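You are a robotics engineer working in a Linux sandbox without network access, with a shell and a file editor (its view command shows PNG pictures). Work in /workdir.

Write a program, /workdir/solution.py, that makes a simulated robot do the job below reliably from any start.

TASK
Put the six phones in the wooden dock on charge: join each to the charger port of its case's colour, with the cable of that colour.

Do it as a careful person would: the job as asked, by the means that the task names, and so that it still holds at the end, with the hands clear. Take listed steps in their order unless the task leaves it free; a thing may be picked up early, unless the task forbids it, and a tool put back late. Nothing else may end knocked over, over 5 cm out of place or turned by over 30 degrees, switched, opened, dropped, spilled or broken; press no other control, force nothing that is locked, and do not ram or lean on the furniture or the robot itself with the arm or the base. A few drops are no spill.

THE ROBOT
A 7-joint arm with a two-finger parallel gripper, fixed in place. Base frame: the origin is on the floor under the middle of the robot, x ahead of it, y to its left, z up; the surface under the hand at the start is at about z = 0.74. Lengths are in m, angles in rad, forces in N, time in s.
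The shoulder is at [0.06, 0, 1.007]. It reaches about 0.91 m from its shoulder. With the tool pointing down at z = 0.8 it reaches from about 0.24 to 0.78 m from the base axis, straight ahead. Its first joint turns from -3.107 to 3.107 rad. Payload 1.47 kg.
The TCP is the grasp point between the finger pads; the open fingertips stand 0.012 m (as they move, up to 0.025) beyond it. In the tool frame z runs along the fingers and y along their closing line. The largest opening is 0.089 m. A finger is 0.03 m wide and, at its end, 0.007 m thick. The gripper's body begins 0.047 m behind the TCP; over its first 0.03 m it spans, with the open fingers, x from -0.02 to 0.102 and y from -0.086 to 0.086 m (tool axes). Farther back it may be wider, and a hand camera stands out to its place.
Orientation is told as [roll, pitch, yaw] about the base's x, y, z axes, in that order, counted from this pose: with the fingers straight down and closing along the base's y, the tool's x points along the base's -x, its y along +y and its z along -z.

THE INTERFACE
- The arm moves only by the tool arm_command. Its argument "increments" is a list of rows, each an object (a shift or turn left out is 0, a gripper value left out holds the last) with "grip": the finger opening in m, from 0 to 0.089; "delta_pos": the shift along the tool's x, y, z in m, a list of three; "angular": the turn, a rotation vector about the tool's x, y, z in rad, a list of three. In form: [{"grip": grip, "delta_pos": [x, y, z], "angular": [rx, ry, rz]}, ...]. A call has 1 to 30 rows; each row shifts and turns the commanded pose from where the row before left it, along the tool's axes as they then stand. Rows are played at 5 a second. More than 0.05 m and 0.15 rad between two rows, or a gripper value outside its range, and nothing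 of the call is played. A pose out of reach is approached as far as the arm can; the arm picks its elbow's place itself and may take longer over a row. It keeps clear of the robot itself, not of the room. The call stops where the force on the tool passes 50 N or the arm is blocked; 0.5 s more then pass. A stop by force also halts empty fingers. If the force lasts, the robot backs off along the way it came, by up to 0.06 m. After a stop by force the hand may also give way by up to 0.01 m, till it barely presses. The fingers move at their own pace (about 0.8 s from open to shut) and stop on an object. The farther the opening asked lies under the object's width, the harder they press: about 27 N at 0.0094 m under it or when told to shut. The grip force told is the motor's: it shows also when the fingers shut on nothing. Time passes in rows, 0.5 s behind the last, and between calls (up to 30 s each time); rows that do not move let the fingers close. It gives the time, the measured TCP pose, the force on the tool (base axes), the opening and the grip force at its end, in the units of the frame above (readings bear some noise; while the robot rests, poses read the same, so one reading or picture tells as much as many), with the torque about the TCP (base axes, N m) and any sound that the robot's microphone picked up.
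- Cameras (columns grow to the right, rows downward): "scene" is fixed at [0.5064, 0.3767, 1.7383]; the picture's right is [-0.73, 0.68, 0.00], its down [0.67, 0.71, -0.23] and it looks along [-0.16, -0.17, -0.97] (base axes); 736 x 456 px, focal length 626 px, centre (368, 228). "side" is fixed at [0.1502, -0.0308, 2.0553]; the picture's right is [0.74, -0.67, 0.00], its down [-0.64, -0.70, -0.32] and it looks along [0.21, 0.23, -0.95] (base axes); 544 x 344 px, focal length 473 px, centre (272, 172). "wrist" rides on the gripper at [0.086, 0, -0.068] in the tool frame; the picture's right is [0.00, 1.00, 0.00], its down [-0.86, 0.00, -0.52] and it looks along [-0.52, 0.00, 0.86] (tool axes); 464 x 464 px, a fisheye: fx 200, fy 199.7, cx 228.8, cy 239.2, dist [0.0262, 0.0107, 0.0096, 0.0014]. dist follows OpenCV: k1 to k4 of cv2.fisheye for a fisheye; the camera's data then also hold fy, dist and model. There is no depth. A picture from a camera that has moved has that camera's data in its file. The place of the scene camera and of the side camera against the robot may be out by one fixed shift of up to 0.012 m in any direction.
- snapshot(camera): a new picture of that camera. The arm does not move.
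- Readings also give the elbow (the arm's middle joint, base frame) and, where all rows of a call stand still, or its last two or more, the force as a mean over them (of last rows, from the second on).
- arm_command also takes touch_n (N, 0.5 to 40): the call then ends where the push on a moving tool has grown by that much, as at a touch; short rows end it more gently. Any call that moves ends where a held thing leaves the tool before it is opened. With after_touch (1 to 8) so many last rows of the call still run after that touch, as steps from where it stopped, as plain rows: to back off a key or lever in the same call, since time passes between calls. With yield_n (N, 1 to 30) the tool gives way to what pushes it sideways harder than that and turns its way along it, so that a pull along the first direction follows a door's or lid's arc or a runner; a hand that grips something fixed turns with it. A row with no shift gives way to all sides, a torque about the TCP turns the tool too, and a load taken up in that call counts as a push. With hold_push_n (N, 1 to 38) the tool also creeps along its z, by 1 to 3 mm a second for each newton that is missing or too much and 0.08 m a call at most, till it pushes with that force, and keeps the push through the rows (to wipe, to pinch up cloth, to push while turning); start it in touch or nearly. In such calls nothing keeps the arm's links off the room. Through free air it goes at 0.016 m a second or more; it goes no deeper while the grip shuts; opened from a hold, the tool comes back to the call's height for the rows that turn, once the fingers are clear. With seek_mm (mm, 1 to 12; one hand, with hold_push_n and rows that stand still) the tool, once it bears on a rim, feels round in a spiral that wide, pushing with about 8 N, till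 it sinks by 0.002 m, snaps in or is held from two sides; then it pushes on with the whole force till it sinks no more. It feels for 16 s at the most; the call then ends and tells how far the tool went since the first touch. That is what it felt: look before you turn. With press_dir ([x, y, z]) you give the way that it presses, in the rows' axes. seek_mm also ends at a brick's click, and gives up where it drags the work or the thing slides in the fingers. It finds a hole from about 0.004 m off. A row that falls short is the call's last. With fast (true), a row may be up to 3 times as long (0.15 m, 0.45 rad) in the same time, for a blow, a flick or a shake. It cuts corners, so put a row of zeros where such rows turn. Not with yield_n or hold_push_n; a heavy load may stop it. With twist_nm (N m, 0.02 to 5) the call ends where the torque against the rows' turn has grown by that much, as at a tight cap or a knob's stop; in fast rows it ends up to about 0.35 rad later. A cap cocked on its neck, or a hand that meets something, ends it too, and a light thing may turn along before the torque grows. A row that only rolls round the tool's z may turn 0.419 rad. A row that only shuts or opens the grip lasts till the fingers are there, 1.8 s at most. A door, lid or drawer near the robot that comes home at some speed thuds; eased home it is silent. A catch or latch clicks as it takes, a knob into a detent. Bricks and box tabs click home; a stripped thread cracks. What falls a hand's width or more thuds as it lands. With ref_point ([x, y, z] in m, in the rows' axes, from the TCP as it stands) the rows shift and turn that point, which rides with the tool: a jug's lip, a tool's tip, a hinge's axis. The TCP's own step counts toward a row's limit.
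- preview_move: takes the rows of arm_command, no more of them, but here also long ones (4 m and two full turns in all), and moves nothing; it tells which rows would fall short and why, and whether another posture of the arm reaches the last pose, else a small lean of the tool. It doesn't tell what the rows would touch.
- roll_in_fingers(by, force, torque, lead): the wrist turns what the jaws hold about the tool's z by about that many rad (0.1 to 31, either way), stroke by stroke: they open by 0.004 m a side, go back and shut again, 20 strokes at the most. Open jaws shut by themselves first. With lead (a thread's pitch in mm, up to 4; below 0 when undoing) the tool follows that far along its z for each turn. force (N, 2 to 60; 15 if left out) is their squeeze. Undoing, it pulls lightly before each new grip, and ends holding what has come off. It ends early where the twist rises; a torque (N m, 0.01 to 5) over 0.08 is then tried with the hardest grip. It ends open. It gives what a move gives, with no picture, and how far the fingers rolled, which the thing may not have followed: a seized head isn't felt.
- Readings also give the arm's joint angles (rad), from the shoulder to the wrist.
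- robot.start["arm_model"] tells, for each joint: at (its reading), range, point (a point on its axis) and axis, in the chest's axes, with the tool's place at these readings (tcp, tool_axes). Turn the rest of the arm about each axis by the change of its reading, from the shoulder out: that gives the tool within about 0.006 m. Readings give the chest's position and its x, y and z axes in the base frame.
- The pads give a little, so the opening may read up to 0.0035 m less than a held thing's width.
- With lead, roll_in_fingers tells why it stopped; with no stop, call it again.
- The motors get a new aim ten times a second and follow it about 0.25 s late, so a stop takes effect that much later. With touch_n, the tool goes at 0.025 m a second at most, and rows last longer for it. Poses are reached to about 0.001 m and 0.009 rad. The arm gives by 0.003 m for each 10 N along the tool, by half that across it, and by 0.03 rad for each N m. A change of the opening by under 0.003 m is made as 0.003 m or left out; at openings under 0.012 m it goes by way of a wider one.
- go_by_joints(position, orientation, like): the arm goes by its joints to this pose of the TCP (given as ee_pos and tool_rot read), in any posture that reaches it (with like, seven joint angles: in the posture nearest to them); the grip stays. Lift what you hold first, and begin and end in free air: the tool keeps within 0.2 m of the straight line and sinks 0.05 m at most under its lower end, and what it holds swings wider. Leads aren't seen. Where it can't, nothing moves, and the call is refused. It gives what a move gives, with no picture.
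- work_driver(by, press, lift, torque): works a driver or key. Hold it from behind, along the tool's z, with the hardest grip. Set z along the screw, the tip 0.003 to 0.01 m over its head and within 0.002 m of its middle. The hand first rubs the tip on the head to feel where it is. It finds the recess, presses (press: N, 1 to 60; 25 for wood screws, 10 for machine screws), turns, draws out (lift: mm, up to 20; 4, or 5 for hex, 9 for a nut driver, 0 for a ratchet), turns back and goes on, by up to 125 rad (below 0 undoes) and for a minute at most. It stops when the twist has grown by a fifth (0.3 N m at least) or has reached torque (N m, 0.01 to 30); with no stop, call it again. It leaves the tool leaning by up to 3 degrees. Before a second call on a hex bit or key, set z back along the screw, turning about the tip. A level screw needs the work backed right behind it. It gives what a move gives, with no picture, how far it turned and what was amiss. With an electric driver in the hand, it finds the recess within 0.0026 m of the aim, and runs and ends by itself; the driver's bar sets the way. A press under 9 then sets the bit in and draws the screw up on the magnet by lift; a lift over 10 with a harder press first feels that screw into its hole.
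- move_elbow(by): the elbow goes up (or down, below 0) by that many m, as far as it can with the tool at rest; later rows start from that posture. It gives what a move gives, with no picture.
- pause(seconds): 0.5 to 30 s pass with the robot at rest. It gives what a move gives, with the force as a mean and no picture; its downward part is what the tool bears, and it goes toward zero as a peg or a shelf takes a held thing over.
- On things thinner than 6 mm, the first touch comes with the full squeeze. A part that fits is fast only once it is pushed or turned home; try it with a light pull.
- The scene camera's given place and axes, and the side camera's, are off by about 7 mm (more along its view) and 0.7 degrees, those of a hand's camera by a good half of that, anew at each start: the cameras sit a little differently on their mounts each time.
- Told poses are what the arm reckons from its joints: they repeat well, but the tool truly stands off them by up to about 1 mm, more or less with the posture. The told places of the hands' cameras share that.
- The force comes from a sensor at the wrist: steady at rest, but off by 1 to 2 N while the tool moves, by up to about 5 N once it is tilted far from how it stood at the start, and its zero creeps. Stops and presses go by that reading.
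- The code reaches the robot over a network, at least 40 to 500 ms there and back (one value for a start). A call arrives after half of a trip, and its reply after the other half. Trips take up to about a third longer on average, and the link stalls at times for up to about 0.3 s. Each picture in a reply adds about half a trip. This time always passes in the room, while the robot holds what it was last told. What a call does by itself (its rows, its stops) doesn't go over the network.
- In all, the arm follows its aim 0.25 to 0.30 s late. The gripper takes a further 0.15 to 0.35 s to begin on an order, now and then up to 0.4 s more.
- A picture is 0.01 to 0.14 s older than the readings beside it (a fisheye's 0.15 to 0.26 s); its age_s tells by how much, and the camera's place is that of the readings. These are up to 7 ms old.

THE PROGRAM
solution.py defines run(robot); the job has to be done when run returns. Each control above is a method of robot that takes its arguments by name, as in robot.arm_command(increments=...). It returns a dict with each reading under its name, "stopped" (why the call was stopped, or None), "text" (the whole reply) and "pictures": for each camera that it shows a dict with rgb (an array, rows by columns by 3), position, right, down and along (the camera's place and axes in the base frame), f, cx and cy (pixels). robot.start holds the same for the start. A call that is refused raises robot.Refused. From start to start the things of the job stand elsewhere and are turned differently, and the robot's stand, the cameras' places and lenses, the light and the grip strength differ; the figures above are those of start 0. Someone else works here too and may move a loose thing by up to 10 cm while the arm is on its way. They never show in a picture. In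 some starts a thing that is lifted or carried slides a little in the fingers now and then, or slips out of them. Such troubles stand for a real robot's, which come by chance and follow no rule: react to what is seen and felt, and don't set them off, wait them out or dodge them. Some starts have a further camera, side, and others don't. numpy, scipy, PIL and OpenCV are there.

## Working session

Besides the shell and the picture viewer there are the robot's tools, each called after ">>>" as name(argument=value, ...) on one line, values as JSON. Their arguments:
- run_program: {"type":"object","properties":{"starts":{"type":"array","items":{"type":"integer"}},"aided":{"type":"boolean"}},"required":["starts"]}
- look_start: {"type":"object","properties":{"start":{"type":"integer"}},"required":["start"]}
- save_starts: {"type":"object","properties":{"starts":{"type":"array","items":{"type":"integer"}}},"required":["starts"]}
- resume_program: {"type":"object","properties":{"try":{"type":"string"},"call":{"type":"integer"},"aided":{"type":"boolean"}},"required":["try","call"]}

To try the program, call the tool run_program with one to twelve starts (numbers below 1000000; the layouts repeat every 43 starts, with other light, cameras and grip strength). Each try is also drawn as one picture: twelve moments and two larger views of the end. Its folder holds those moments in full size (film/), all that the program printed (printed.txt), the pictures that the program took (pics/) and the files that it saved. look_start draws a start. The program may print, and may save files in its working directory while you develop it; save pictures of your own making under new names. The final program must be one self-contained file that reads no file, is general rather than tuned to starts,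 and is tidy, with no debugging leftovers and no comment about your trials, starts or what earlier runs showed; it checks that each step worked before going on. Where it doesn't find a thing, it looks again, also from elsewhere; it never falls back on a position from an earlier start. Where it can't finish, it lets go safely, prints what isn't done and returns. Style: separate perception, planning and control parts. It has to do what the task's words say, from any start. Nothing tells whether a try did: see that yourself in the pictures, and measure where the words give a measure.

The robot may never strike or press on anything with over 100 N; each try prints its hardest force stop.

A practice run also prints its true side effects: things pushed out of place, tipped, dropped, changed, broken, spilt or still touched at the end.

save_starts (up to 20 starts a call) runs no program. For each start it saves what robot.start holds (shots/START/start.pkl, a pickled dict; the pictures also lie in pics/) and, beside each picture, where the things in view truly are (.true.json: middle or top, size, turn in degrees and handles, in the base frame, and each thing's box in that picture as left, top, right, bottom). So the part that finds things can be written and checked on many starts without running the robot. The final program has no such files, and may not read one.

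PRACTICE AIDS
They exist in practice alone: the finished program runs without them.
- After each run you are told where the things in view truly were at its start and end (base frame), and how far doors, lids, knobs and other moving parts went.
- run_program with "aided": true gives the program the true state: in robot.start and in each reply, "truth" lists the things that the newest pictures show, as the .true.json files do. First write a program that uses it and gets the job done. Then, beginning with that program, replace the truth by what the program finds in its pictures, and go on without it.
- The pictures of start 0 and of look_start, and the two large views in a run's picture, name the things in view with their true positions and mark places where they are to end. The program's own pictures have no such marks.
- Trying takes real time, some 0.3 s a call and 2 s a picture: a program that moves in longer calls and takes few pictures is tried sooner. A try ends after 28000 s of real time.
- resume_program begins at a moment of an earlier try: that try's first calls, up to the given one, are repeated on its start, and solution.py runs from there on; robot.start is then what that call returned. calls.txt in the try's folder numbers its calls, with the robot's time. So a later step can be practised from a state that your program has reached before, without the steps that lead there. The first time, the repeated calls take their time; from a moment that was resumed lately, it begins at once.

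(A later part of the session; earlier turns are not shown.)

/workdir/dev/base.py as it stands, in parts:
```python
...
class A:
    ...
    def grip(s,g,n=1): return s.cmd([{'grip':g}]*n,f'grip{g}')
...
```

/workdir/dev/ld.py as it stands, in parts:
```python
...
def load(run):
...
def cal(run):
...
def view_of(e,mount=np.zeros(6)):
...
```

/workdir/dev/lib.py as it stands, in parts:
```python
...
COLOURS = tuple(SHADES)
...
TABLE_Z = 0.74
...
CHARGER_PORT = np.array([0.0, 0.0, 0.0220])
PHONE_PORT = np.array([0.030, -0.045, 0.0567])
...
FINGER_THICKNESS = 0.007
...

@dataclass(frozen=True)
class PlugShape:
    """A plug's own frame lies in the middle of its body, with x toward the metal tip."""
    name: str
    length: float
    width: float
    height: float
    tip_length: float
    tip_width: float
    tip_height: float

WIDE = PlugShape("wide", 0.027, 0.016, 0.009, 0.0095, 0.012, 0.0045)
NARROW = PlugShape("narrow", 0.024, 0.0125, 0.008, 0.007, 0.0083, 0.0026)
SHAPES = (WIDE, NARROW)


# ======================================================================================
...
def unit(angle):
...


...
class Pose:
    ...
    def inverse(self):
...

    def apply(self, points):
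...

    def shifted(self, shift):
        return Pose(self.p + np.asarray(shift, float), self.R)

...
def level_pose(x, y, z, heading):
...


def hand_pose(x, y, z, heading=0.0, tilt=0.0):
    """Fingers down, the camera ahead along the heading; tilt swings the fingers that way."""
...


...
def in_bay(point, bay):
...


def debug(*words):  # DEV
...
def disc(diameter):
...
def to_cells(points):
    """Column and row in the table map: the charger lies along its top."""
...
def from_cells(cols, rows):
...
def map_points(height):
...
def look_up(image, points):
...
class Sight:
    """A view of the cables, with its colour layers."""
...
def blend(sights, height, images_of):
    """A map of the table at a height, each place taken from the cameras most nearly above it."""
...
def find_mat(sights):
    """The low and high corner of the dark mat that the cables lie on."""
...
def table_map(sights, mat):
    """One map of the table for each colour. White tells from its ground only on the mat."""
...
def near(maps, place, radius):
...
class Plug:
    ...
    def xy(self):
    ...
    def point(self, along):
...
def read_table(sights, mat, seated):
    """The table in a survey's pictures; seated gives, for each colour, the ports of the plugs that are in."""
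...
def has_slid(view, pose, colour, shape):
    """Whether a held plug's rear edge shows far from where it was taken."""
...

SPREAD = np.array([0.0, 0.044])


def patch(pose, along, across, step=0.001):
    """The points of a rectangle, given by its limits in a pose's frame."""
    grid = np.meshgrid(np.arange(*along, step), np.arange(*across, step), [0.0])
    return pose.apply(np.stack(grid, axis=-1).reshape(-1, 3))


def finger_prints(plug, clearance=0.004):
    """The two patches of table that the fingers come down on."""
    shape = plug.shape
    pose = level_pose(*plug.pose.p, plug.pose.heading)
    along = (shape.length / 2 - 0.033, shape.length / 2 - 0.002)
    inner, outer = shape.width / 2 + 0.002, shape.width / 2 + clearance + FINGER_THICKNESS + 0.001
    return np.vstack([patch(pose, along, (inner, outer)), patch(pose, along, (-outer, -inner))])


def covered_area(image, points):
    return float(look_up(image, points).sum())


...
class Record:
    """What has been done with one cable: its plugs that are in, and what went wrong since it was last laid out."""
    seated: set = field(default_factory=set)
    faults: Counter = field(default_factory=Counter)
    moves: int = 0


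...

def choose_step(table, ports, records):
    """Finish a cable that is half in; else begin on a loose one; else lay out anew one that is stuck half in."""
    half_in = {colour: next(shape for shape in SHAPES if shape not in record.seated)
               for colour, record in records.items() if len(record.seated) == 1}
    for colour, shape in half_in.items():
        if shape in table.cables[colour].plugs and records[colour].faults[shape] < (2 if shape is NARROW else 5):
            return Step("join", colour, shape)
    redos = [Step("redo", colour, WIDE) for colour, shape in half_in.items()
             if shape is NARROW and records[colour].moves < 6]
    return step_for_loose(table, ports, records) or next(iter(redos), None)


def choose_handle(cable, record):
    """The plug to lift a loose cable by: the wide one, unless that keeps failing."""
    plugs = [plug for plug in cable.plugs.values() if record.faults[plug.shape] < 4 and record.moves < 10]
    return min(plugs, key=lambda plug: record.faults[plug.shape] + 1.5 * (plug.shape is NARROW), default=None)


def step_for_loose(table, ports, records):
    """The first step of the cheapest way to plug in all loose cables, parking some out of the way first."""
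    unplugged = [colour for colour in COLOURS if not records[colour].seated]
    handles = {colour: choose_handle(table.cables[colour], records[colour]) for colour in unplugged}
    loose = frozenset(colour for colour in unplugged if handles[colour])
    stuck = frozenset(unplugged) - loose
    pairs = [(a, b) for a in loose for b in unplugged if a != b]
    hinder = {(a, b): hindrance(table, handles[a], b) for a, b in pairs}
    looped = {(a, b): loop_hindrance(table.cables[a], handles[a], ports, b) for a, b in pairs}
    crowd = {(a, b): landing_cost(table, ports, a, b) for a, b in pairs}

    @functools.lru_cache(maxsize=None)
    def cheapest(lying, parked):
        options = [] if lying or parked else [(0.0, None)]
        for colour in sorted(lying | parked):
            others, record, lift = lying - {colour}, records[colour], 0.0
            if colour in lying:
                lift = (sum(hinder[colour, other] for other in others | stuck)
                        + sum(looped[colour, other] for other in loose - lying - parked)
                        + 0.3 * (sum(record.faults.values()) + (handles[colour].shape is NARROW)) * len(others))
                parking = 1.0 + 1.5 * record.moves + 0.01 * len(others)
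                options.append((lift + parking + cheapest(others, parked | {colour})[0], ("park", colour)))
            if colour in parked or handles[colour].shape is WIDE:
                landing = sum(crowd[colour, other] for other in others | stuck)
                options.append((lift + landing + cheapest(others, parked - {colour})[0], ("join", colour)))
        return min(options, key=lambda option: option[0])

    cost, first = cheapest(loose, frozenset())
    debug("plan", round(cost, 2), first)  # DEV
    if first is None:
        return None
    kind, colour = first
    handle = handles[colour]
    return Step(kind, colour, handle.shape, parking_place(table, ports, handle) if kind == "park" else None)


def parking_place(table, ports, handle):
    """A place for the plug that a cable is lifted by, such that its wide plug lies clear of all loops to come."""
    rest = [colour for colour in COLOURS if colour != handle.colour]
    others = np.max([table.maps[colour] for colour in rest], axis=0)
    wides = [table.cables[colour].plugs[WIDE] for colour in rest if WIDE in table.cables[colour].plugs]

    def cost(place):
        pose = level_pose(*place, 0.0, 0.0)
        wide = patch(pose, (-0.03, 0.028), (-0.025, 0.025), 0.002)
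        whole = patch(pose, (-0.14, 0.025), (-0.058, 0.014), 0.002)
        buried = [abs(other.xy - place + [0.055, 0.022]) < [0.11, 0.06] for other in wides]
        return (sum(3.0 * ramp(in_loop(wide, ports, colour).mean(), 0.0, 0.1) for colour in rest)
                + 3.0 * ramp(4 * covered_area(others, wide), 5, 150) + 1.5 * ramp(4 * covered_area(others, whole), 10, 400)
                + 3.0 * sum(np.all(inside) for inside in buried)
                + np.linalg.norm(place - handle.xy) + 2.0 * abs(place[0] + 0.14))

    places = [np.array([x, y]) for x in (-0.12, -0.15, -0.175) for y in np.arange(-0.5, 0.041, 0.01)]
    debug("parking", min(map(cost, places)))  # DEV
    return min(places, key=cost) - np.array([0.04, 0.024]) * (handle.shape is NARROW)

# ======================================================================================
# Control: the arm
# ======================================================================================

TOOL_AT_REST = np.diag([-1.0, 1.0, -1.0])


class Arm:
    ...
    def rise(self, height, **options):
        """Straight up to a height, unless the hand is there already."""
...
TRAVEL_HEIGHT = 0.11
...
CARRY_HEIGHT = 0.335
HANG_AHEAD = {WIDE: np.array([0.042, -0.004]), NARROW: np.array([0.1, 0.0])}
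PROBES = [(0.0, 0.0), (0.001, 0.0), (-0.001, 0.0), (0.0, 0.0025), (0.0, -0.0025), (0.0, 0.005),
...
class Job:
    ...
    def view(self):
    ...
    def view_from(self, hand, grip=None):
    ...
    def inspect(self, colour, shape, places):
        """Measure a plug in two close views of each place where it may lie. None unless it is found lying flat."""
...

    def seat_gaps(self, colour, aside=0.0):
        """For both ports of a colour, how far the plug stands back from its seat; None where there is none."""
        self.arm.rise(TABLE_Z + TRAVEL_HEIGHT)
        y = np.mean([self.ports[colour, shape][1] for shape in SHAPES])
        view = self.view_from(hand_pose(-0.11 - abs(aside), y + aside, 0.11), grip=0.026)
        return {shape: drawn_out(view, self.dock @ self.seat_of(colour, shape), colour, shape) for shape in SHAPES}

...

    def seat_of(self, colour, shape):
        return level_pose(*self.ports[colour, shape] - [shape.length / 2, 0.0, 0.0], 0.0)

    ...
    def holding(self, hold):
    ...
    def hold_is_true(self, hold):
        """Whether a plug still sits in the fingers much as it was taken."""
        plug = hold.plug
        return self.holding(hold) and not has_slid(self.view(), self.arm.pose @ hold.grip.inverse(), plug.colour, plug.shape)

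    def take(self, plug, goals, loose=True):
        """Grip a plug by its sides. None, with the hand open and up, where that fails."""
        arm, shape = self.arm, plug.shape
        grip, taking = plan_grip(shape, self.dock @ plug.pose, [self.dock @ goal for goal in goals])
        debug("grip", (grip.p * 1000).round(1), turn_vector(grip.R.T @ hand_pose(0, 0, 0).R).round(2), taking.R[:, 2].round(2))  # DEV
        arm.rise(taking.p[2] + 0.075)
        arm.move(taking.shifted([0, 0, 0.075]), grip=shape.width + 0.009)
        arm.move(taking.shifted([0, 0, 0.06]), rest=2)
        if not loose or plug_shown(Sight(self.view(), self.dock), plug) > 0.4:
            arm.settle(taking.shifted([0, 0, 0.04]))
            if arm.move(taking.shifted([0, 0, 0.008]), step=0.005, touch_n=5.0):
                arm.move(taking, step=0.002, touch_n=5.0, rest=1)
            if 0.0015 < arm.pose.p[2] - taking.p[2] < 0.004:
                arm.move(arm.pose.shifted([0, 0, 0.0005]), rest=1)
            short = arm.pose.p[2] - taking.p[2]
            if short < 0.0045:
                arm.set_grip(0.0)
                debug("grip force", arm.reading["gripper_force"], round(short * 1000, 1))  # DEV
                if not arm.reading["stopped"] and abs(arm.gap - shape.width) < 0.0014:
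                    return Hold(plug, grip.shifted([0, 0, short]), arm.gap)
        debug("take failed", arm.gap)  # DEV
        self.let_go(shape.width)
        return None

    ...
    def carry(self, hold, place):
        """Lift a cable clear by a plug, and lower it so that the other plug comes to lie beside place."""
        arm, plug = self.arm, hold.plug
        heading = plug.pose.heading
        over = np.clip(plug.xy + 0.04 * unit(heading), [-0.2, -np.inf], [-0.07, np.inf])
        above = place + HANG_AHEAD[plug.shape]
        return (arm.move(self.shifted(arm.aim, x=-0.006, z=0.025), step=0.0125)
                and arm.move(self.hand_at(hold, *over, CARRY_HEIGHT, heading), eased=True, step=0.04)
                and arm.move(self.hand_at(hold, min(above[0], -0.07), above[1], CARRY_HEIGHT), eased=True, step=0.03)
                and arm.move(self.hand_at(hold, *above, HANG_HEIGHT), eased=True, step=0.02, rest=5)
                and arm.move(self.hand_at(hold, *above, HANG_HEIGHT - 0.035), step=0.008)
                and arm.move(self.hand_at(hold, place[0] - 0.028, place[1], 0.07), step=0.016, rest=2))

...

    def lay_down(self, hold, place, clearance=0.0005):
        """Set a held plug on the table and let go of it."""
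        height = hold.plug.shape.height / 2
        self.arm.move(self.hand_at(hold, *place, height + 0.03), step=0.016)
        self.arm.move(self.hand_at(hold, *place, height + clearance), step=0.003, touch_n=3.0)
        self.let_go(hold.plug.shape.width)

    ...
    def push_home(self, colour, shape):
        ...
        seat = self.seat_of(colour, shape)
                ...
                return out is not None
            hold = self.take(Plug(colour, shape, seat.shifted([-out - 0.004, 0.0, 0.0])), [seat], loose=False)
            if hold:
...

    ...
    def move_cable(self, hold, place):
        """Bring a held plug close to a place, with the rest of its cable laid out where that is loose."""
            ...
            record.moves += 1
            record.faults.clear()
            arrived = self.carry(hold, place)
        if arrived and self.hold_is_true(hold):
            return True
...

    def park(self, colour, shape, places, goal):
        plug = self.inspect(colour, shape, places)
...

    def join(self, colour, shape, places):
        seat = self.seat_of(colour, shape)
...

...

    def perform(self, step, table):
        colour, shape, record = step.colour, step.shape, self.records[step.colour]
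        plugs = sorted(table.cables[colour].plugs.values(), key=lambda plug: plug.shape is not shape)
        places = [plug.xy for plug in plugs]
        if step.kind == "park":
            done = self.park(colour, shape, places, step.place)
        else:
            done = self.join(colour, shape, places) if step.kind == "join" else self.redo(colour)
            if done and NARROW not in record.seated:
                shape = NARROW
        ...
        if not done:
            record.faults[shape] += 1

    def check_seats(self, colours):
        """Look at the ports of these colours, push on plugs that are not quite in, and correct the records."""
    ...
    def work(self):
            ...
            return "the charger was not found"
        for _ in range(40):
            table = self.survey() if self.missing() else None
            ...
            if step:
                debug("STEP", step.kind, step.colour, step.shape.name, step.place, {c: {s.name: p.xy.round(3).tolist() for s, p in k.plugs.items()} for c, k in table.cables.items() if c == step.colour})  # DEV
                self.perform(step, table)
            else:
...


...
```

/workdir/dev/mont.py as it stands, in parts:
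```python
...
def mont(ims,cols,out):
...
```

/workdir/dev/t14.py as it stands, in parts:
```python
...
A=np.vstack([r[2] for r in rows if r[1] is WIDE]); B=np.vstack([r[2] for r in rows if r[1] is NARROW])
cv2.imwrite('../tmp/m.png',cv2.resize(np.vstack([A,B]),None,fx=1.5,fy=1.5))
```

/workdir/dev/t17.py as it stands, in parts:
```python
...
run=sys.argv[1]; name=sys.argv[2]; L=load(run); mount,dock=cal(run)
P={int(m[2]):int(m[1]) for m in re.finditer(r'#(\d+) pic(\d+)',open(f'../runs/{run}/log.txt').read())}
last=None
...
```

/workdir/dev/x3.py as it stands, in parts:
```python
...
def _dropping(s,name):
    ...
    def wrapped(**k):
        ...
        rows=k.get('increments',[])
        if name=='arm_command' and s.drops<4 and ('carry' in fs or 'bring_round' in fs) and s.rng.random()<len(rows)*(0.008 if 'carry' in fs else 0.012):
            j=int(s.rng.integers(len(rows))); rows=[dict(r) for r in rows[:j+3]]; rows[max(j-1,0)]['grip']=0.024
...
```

View /workdir/tmp/m.png

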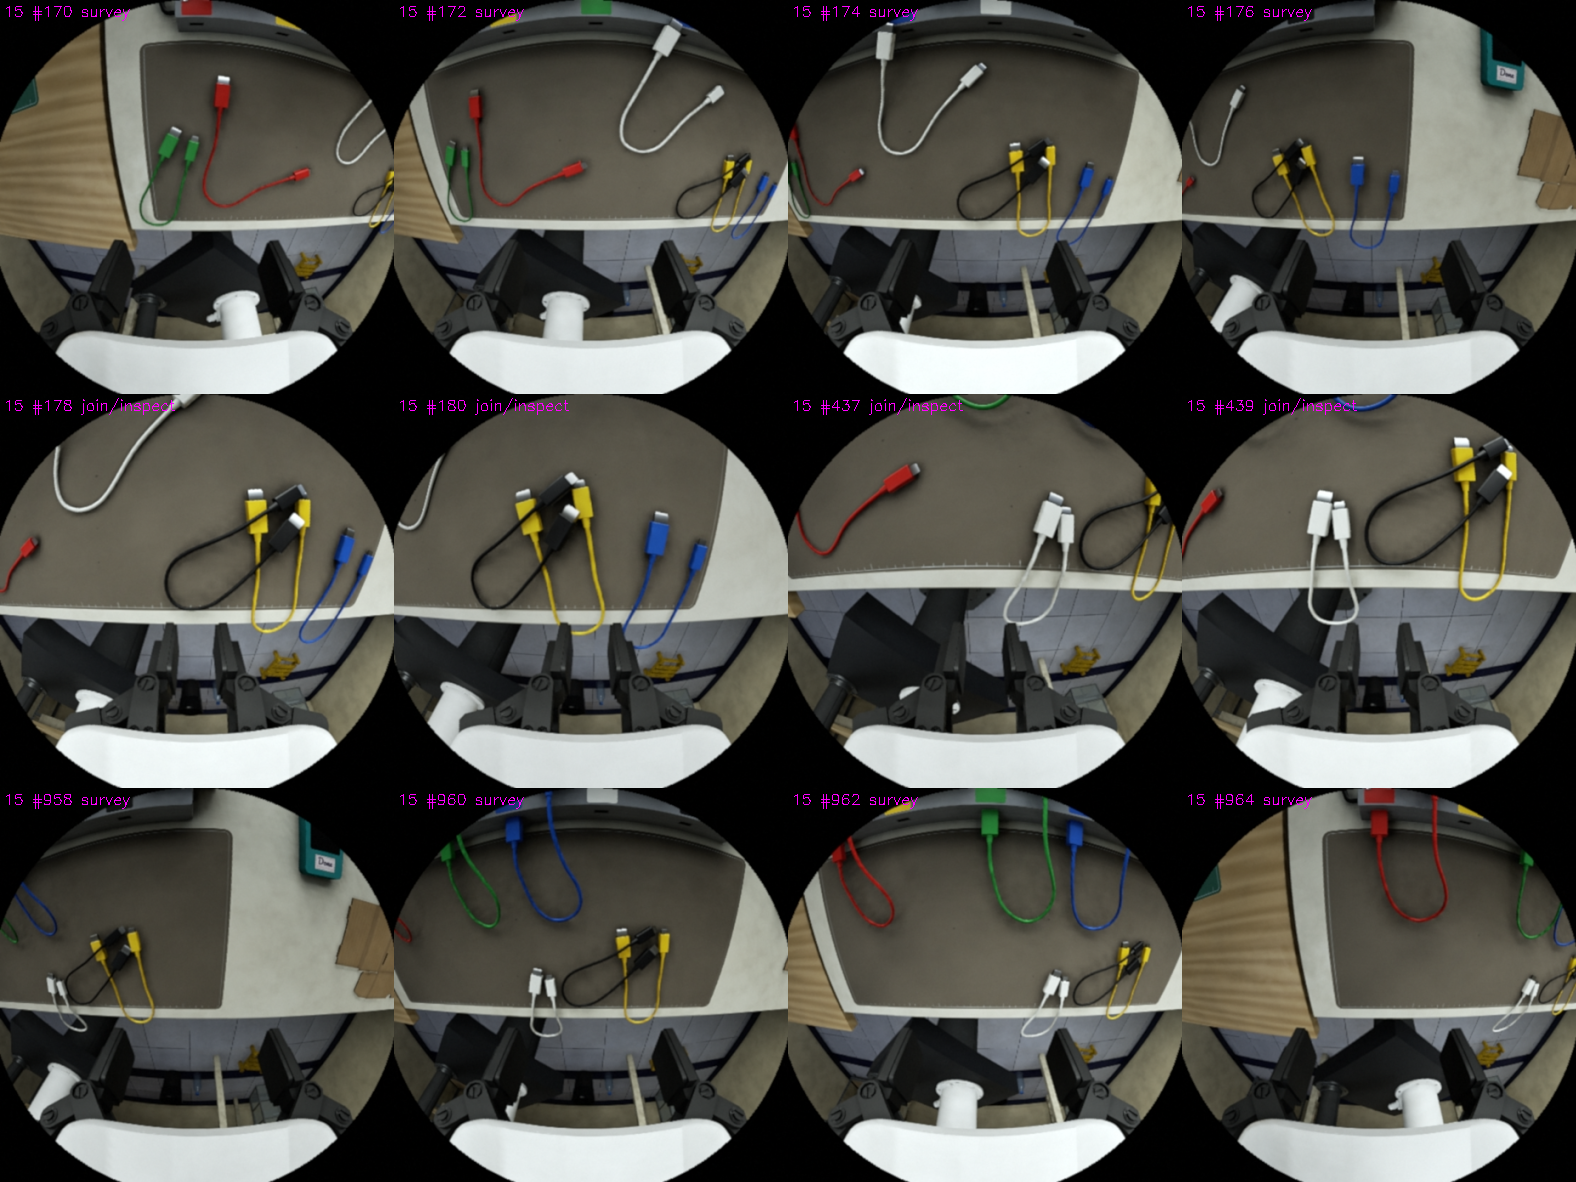

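```bash
cd /workdir; cat > dev/ed.py <<'EOF'
def sub(p,old,new):
    p='/workdir/src/'+p; s=open(p).read(); assert s.count(old)>=1,(p,old); open(p,'w').write(s.replace(old,new))
def cut(p,a,b,new):
    p='/workdir/src/'+p; s=open(p).read(); i=s.index(a); j=s.index(b,i) if b else len(s); open(p,'w').write(s[:i]+new+s[j:])
EOF
cd dev; python - <<'EOF'
from ed import *
sub('a_head.py','SHAPES = (WIDE, NARROW)\n','SHAPES = (WIDE, NARROW)\nCORD = PlugShape("cord", 0.034, 0.003, 0.003, 0.0, 0.0, 0.0)\n')
e='e_plan.py'
sub(e,'''    moves: int = 0
''','''    tried: list = field(default_factory=list)
    moves: int = 0
''')
cut(e,'@dataclass\nclass Step','def choose_step','''@dataclass
class Step:
    """What to do next, with which handle; a parked cable is lowered at place and its handle let go at rest."""
    kind: str
    handle: Plug
    place: np.ndarray = None
    rest: np.ndarray = None


''')
cut(e,'def choose_step','def step_for_loose','''def choose_step(table, ports, records):
    """Finish a cable that is half in; else begin on a loose one; else lay out anew one that is stuck half in."""
    half_in = {colour: next(shape for shape in SHAPES if shape not in record.seated)
               for colour, record in records.items() if len(record.seated) == 1}
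    for colour, shape in half_in.items():
        if shape in table.cables[colour].plugs and records[colour].faults[shape] < (2 if shape is NARROW else 5):
            return Step("join", table.cables[colour].plugs[shape])
    redos = [Step("redo", Plug(colour, WIDE, seat_of(ports, colour, WIDE))) for colour, shape in half_in.items()
             if shape is NARROW and records[colour].moves < MOST_MOVES]
    return step_for_loose(table, ports, records) or next(iter(redos), None)


def cord_handle(maps, colour, near_to, toward, tried=()):
    """A straight stretch of cord near a place with room for the fingers, pointing toward a point; or None."""
    own, everything = cv2.dilate(maps[colour], disc(3)), np.max(list(maps.values()), axis=0)
    rows, cols = np.nonzero(maps[colour][::2, ::2] > 0.5)
    places = from_cells(2 * cols, 2 * rows)
    places = places[places[:, 0] < -0.04]
    if len(places) == 0:
        return None
    away = 4.0 * np.linalg.norm(places - near_to, axis=1)
    away += sum(np.linalg.norm(places - place, axis=1) < 0.02 for place in tried)
    best, best_cost = None, np.inf
    for heading in np.arange(24) * np.pi / 24:
        stretch = Plug(colour, CORD, level_pose(0.0, 0.0, 0.0, heading))
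        line = patch(stretch.pose, (-0.012, 0.0121), (0.0, 0.001), 0.002)[:, :2]
        prints = finger_prints(stretch, step=0.002)[:, :2]
        shown, covered = (look_up(image, places[:, None] + points).mean(axis=1)
                          for image, points in ((own, line), (everything, prints)))
        costs = np.where(shown > 0.6, away + 2.0 * (1 - shown) + 12.0 * covered, np.inf)
        if costs.min() < best_cost:
            place, best_cost = places[costs.argmin()], costs.min()
            best = level_pose(*place, 0.0008, heading + np.pi * (unit(heading) @ (toward(place) - place) < 0))
    return best and Plug(colour, CORD, best)


def choose_handle(table, colour, record):
    """What to lift a loose cable by: its wide plug, and where that fails its cord or its narrow plug."""
    if record.moves >= MOST_MOVES:
        return None
    plugs = table.cables[colour].plugs
    ends = [plugs[shape].xy for shape in SHAPES if shape in plugs] or [np.array([0.0, -0.25])]
    for shape in sorted(HANDLE_COSTS, key=lambda shape: HANDLE_COSTS[shape] + record.faults[shape]):
        if record.faults[shape] < 4:
            handle = plugs.get(shape) if shape is not CORD else cord_handle(
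                table.maps, colour, ends[0], lambda place: min(ends, key=lambda end: np.linalg.norm(end - place)), record.tried)
            if handle:
                return handle
    return None


''')
sub(e,'''SPREAD = np.array([0.0, 0.044])
''','''SPREAD = np.array([0.0, 0.044])
HANDLE_COSTS = {WIDE: 0.0, CORD: 1.4, NARROW: 2.6}
MOST_MOVES = 10


def seat_of(ports, colour, shape):
    return level_pose(*ports[colour, shape] - [shape.length / 2, 0.0, 0.0], 0.0)
''')
cut(e,'def finger_prints','def covered_area','''def finger_prints(plug, step=0.001):
    """The two patches of table that the fingers come down on."""
    shape = plug.shape
    pose = level_pose(*plug.pose.p, plug.pose.heading)
    along = (shape.length / 2 - 0.033, shape.length / 2 - 0.002)
    across = (shape.width / 2 + 0.002, shape.width / 2 + FINGER_THICKNESS + 0.005)
    left = patch(level_pose(0.0, 0.0, 0.0, 0.0), along, across, step)
    return pose.apply(np.vstack([left, left * [1, -1, 1]]))


''')
sub(e,'choose_handle(table.cables[colour], records[colour])','choose_handle(table, colour, records[colour])')
sub(e,'(handles[colour].shape is NARROW)) * len(others))','(handles[colour].shape is not WIDE)) * len(others))')
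sub(e,'''    return Step(kind, colour, handle.shape, parking_place(table, ports, handle) if kind == "park" else None)
''','''    if kind == "join":
        return Step(kind, handle)
    place = parking_place(table, ports, handle)
    return Step(kind, handle, place, resting_place(table, handle, place))
''')
sub(e,'''    return min(places, key=cost) - np.array([0.04, 0.024]) * (handle.shape is NARROW)''','''    return min(places, key=cost)


def resting_place(table, handle, place):
    """Where to let go of a cable's cord or narrow plug: off to the side, away from the rest of the cable."""
    if handle.shape is WIDE:
        return place
    rest = handle.pose.inverse().apply(map_points(0.0)[table.maps[handle.colour] > 0.5])
    return place - [0.03 * (handle.shape is CORD), 0.04 * np.sign(rest[:, 1].sum())]''')
g='g_job.py'
sub(g,'HANG_AHEAD = {WIDE: np.array([0.042, -0.004]), NARROW: np.array([0.1, 0.0])}','HANG_AHEAD = np.array([0.042, -0.004])')
sub(g,'HANG_AHEAD[plug.shape]','HANG_AHEAD')
cut(g,'    def seat_of','    def shifted','')
sub(g,'self.seat_of(','seat_of(self.ports, ')
sub(g,'''    def seat_gaps(''','''    def inspect_cord(self, stretch):
        """Find a stretch of cord again, from right above it."""
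        self.arm.rise(TABLE_Z + TRAVEL_HEIGHT - 0.025)
        sight = Sight(self.view_from(hand_pose(stretch.xy[0] - 0.086, stretch.xy[1], 0.085), grip=0.026), self.dock)
        maps = near(table_map([sight], self.mat), stretch.xy, 0.04)
        found = cord_handle(maps, stretch.colour, stretch.xy, lambda place: place + unit(stretch.pose.heading))
        debug("plug", stretch.colour, "cord", ((found or stretch).pose.p * 1000).round(1), "h %.0f p 0 r 0" % np.degrees((found or stretch).pose.heading), int(bool(found)))  # DEV
        return found

    def seat_gaps(''')
sub(g,'''        return self.holding(hold) and not has_slid(self.view(), self.arm.pose @ hold.grip.inverse(), plug.colour, plug.shape)''',
'''        pose = self.arm.pose @ hold.grip.inverse()
        return self.holding(hold) and (plug.shape is CORD or not has_slid(self.view(), pose, plug.colour, plug.shape))''')
sub(g,'loose=True','look=True'); sub(g,'loose=False','look=False'); sub(g,'if not loose or','if not look or')
sub(g,'''            record.faults.clear()
''','''            record.faults.clear()
            record.tried.clear()
''')
cut(g,'    def park(','    def join(','''    def park(self, step, places):
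        colour, shape = step.handle.colour, step.handle.shape
        handle = self.inspect_cord(step.handle) if shape is CORD else self.inspect(colour, shape, places)
        hold = handle and self.take(handle, [], look=shape is not CORD)
        if not (hold and self.move_cable(hold, step.place)):
            return False
        self.lay_down(hold, step.rest, clearance=0.006 if shape is CORD else 0.0005)
        return True

''')
sub(g,'def lay_down(self, hold, place, clearance=0.0005):','def lay_down(self, hold, place, clearance):')
cut(g,'    def perform','            done = self.join(colour, shape, places) if','''    def perform(self, step, table):
        colour, shape = step.handle.colour, step.handle.shape
        record = self.records[colour]
        plugs = sorted(table.cables[colour].plugs.values(), key=lambda plug: plug.shape is not shape)
        places = [plug.xy for plug in plugs]
        if step.kind == "park":
            done = self.park(step, places)
        else:
''')
sub(g,'''            record.faults[shape] += 1
''','''            record.faults[shape] += 1
            record.tried.append(step.handle.xy)
''')
cut(g,'                debug("STEP"','                self.perform','''                debug("STEP", step.kind, step.handle.colour, step.handle.shape.name, step.handle.xy.round(3), step.place, step.rest)  # DEV
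''')
sub(g,'range(40)','range(45)')
EOF
cd ..; sed -i 's/s.drops<4/s.drops<2/' dev/x3.py; bash dev/build.sh dev/wrap.py dev/x3.py; cd dev; cat > t19.py <<'EOF'
# t19.py run call : survey at/after a call, draw the cord handles
from ld import *
import lib,time,re
lib.debug.file=sys.stdout; ims=[]
for a in sys.argv[1:]:
    run,call=a.split(':'); L=load(run); mount,dock=cal(run)
    P={int(m[2]):int(m[1]) for m in re.finditer(r'#(\d+) pic(\d+)',open(f'../runs/{run}/log.txt').read())}
    al=[i for i,e in enumerate(L) if e[4].endswith('survey')]
    mat=find_mat([Sight(view_of(L[i],mount),dock) for i in al[:4]])
    k=next(j for j in range(0,len(al),4) if P[al[j+3]]>=int(call)); S=[Sight(view_of(L[i],mount),dock) for i in al[k:k+4]]
    ports={}
    for b,c in enumerate(COLOURS): ports[c,WIDE]=in_bay(CHARGER_PORT,b); ports[c,NARROW]=in_bay(PHONE_PORT,b)
    T=read_table(S,mat,{c:{} for c in COLOURS})
    im=(255*(blend(S,0.005,lambda s:s.view.rgb).clip(0,255)/255)**0.7).astype(np.uint8)[:,:,::-1].copy(); im=cv2.resize(im,None,fx=1.6,fy=1.6)
    px=lambda p:tuple((to_cells(p)*1.6).round().astype(int).tolist())
    for c in COLOURS:
        r=Record(); r.faults[WIDE]=2; t=time.time(); h=choose_handle(T,c,r)
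        for p in T.cables[c].plugs.values(): cv2.putText(im,p.shape.name[0],px(p.xy),0,0.5,(255,255,0),1)
        if h:
            cv2.arrowedLine(im,px(h.point(-0.015)),px(h.point(0.015)),(255,0,255),1)
            for q in finger_prints(h,0.003): cv2.circle(im,px(q),1,(255,0,255),-1)
            print(c,h.shape.name,h.xy.round(3),resting_place(T,h,np.zeros(2)),round(time.time()-t,2))
    ims.append(im[:480])
    print(choose_step(T,ports,{c:Record() for c in COLOURS}).kind)
mont(ims,1,'../tmp/m.png')
EOF
python t19.py 019_start15:176 019_start15:435
```

```text
red cord [-0.118 -0.024] [-0.03  0.04] 0.07
yellow cord [-0.242 -0.402] [-0.03 -0.04] 0.07
green cord [-0.168  0.052] [-0.03  0.04] 0.05
blue cord [-0.212 -0.494] [-0.03  0.04] 0.05
white cord [-0.082 -0.31 ] [-0.03 -0.04] 0.07
black cord [-0.042  0.062] [-0.03 -0.04] 0.07
plan 6.36 ('join', 'black')
join
red cord [-0.122 -0.024] [-0.03  0.04] 0.06
yellow cord [-0.24  -0.402] [-0.03 -0.04] 0.07
green cord [-0.056 -0.182] [-0.03  0.04] 0.03
blue cord [-0.072 -0.33 ] [-0.03 -0.04] 0.03
white cord [-0.242 -0.292] [-0.03 -0.04] 0.06
black cord [-0.074  0.106] [-0.03 -0.04] 0.07
plan 4.27 ('join', 'black')
join
```

View /workdir/tmp/m.png

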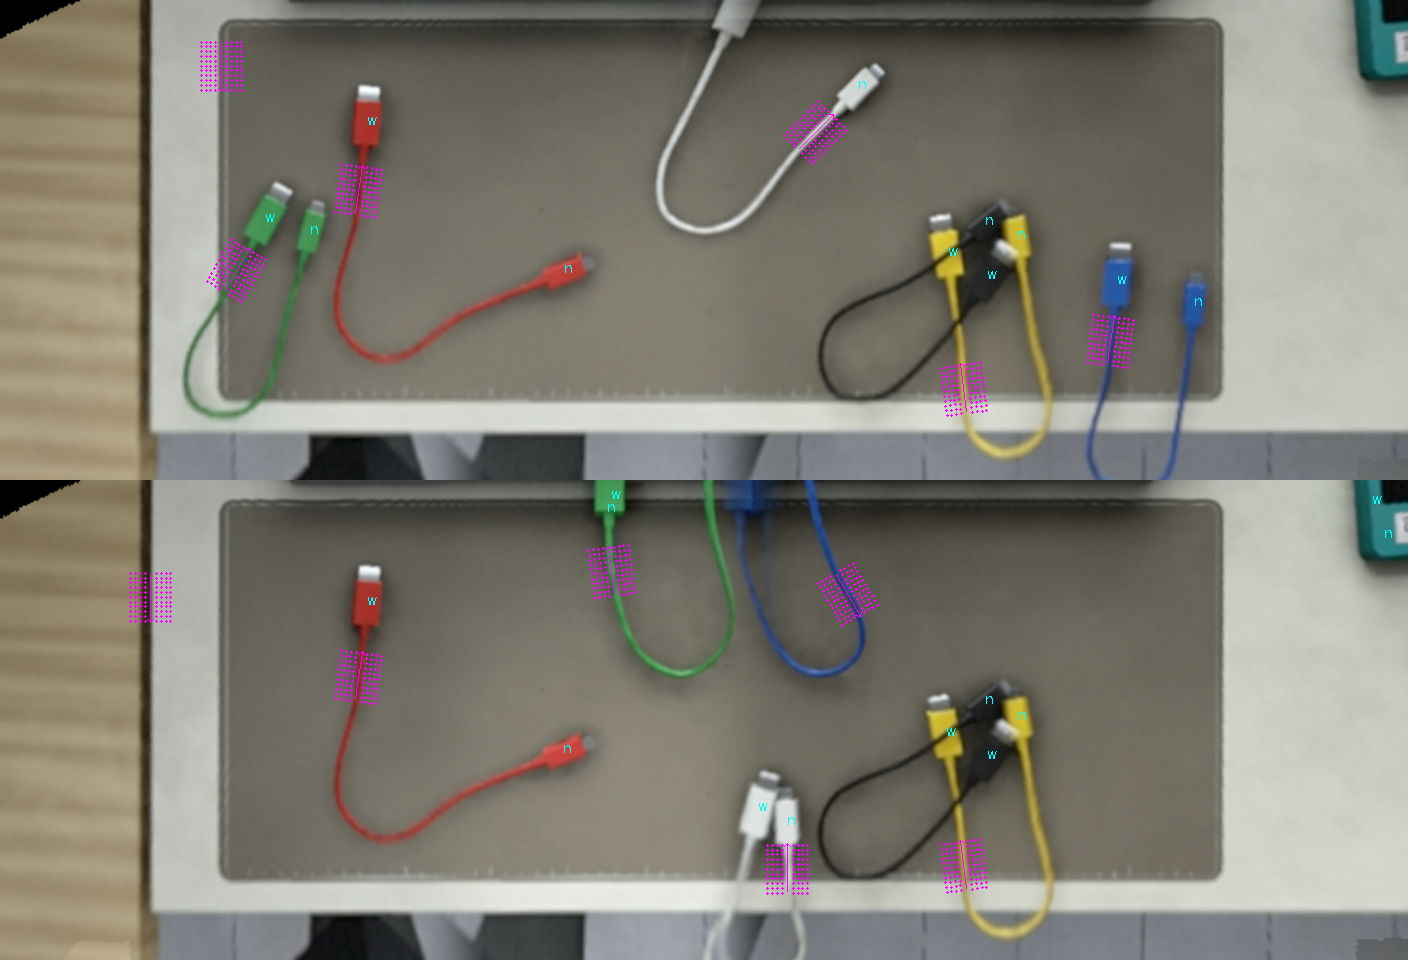

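```bash
cd /workdir; wc -l src/*.py; cat src/a_head.py src/b_view.py
```

```text
  133 src/a_head.py
   74 src/b_view.py
  167 src/c_dock.py
  381 src/d_cables.py
  251 src/e_plan.py
   99 src/f_arm.py
  393 src/g_job.py
 1498 total
"""Put six docked phones on charge, each with the cable and the charger port of its colour.

Perception: the wrist camera finds the charger, is calibrated on it, and maps the cables.
Planning:   chooses the next cable, and a free place for every plug that is laid down.
Control:    picks plugs up, pushes them home, and checks each step.
"""
import functools
import itertools
from collections import Counter
from dataclasses import dataclass, field

import cv2
import numpy as np
from scipy.ndimage import map_coordinates
from scipy.optimize import least_squares, linear_sum_assignment
from scipy.sparse import coo_matrix
from scipy.sparse.csgraph import dijkstra
from scipy.spatial.transform import Rotation

# ======================================================================================
# The kit and the hand (metres). The dock frame has its origin on the table under the
# charger's leftmost port: x runs into the charger, y to the left, z up.
# ======================================================================================

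SHADES = {"red": (0.47, -0.95, -1.1), "yellow": (0.8, 0.6, -0.8), "green": (-0.55, 0.3, -0.42),
          "blue": (-0.68, -0.2, 0.42), "white": (0.83, 0.8, 0.73), "black": (-0.8, -0.8, -0.8)}
COLOURS = tuple(SHADES)
MAT_TINT = np.array([0.05, 0.0, -0.08])
CORD_LENGTH = 0.25
TABLE_Z = 0.74
BAYS = 6
BAY_PITCH = 0.090
CHARGER_PORT = np.array([0.0, 0.0, 0.0220])
PHONE_PORT = np.array([0.030, -0.045, 0.0567])
LABEL = np.array([0.010, 0.0, 0.0356])
LABEL_SIZE = (0.016, 0.028)
PHONE_TOP = 0.063
LAMP = np.array([0.0255, 0.0, 0.0360])

FINGER_HALF_WIDTH = 0.015
FINGER_THICKNESS = 0.007
FINGER_REACH = 0.025
FINGER_SETBACK = 0.0028
SHOULDER = np.array([0.06, 0.0, 1.007])
WRIST_TO_TCP = 0.247
WRIST_REACH = 0.705


@dataclass(frozen=True)
class PlugShape:
    """A plug's own frame lies in the middle of its body, with x toward the metal tip."""
    name: str
    length: float
    width: float
    height: float
    tip_length: float
    tip_width: float
    tip_height: float


WIDE = PlugShape("wide", 0.027, 0.016, 0.009, 0.0095, 0.012, 0.0045)
NARROW = PlugShape("narrow", 0.024, 0.0125, 0.008, 0.007, 0.0083, 0.0026)
SHAPES = (WIDE, NARROW)
CORD = PlugShape("cord", 0.034, 0.003, 0.003, 0.0, 0.0, 0.0)


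# ======================================================================================
# Geometry
# ======================================================================================

def turn(vector):
    return Rotation.from_rotvec(vector).as_matrix()


def turn_vector(matrix):
    return Rotation.from_matrix(matrix).as_rotvec()


def about_z(angle):
    return turn([0.0, 0.0, angle])


def wrap(angle):
    return (angle + np.pi) % (2 * np.pi) - np.pi


def unit(angle):
    return np.array([np.cos(angle), np.sin(angle)])


@dataclass
class Pose:
    p: np.ndarray
    R: np.ndarray

    def __matmul__(self, other):
        return Pose(self.p + self.R @ other.p, self.R @ other.R)

    def inverse(self):
        return Pose(-self.R.T @ self.p, self.R.T)

    def apply(self, points):
        return np.asarray(points, float) @ self.R.T + self.p

    def shifted(self, shift):
        return Pose(self.p + np.asarray(shift, float), self.R)

    @property
    def heading(self):
        return float(np.arctan2(self.R[1, 0], self.R[0, 0]))


def level_pose(x, y, z, heading):
    return Pose(np.array([x, y, z], float), about_z(heading))


def hand_pose(x, y, z, heading=0.0, tilt=0.0):
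    """Fingers down, the camera ahead along the heading; tilt swings the fingers that way."""
    return Pose(np.array([x, y, z], float), about_z(heading) @ np.diag([1.0, -1, -1]) @ turn([0, tilt, 0]))


def box_corners(low, high):
    return np.array(list(itertools.product(*zip(low, high))), float)


def in_bay(point, bay):
    return point - [0.0, bay * BAY_PITCH, 0.0]



def debug(*words):  # DEV
    print(*words, file=debug.file, flush=True)  # DEV
debug.file = None  # DEV

# ======================================================================================
# Perception: pictures
# ======================================================================================

class View:
    """A wrist picture, with the camera's pose corrected for how it sits on its mount."""

    def __init__(self, picture, gap, hand, mount=np.zeros(6)):
        self.picture, self.gap, self.hand = picture, gap, hand
        self.rgb = picture["rgb"].astype(np.float32)
        axes = np.array([picture["right"], picture["down"], picture["along"]]).T
        self.told = Pose(np.array(picture["position"], float), Rotation.from_matrix(axes).as_matrix())
        self.set_mount(mount)
        self.clear = self._clear_pixels()

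    def set_mount(self, mount):
        self.camera = self.told @ Pose(mount[:3], turn(mount[3:]))

    def project(self, points):
        pic = self.picture
        local = (np.asarray(points, float) - self.camera.p) @ self.camera.R
        radius = np.maximum(np.hypot(local[..., 0], local[..., 1]), 1e-9)
        angle = np.arctan2(radius, local[..., 2])
        scale = angle * (1 + angle ** 2 * np.polyval(np.asarray(pic["dist"])[::-1], angle ** 2)) / radius
        return np.stack([pic["cx"] + pic["f"] * scale * local[..., 0],
                         pic["cy"] + pic["fy"] * scale * local[..., 1]], axis=-1)

    def _clear_pixels(self):
        """The pixels inside the lens circle that the hand does not cover."""
        rows, cols = self.rgb.shape[:2]
        mask = np.zeros((rows, cols), np.uint8)
        cv2.circle(mask, (cols // 2, rows // 2), min(rows, cols) // 2 - 6, 1, -1)
        half = self.gap / 2
        reach = FINGER_REACH - 0.013 * (self.gap / 0.089) ** 3
        parts = [((-0.016, half - 0.0005, -0.05), (0.016, half + 0.011, reach + 0.001)),
                 ((-0.017, half, -0.05), (0.017, half + 0.022, reach - 0.028)),
                 ((-0.02, half, -0.07), (0.02, half + 0.05, reach - 0.05))]
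        for (low, high), side in itertools.product(parts, (1, -1)):
            pixels = self.project(self.hand.apply(box_corners(low, high) * [1, side, 1]))
            cv2.fillConvexPoly(mask, cv2.convexHull(np.round(pixels).astype(np.int32)), 0)
        mask[int(self.project(self.hand.apply([0.0, 0.0, -0.036]))[1]):] = 0
        return mask

    def sample(self, points, image=None):
        """The picture's values at a 2-D array of points, and which of them are in view."""
        return self.sample_pixels(self.project(points), image)

    def sample_pixels(self, pixels, image=None):
        pixels = pixels.astype(np.float32)
        values = cv2.remap(self.rgb if image is None else image, pixels, None, cv2.INTER_CUBIC)
        return values, cv2.remap(self.clear, pixels, None, cv2.INTER_NEAREST) > 0


def plane_grid(centre, right, down, width, height, step):
    across = (np.arange(int(round(width / step)) | 1) - int(round(width / step)) // 2) * step
    along = (np.arange(int(round(height / step)) | 1) - int(round(height / step)) // 2) * step
    return centre + across[None, :, None] * np.asarray(right) + along[:, None, None] * np.asarray(down)


def disc(diameter):
    size = int(round(diameter)) | 1
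    return cv2.getStructuringElement(cv2.MORPH_ELLIPSE, (size, size))


def log_colour(rgb):
    return np.log(np.maximum(rgb, 0) + 12.0)


def colour_axis(colour):
    """The direction in log colour that tells a colour from grey: its hue, or lightness for white and black."""
    shade = np.array(SHADES[colour]) - np.mean(SHADES[colour]) * (colour in COLOURS[:4])
    return shade / (shade @ shade)
```

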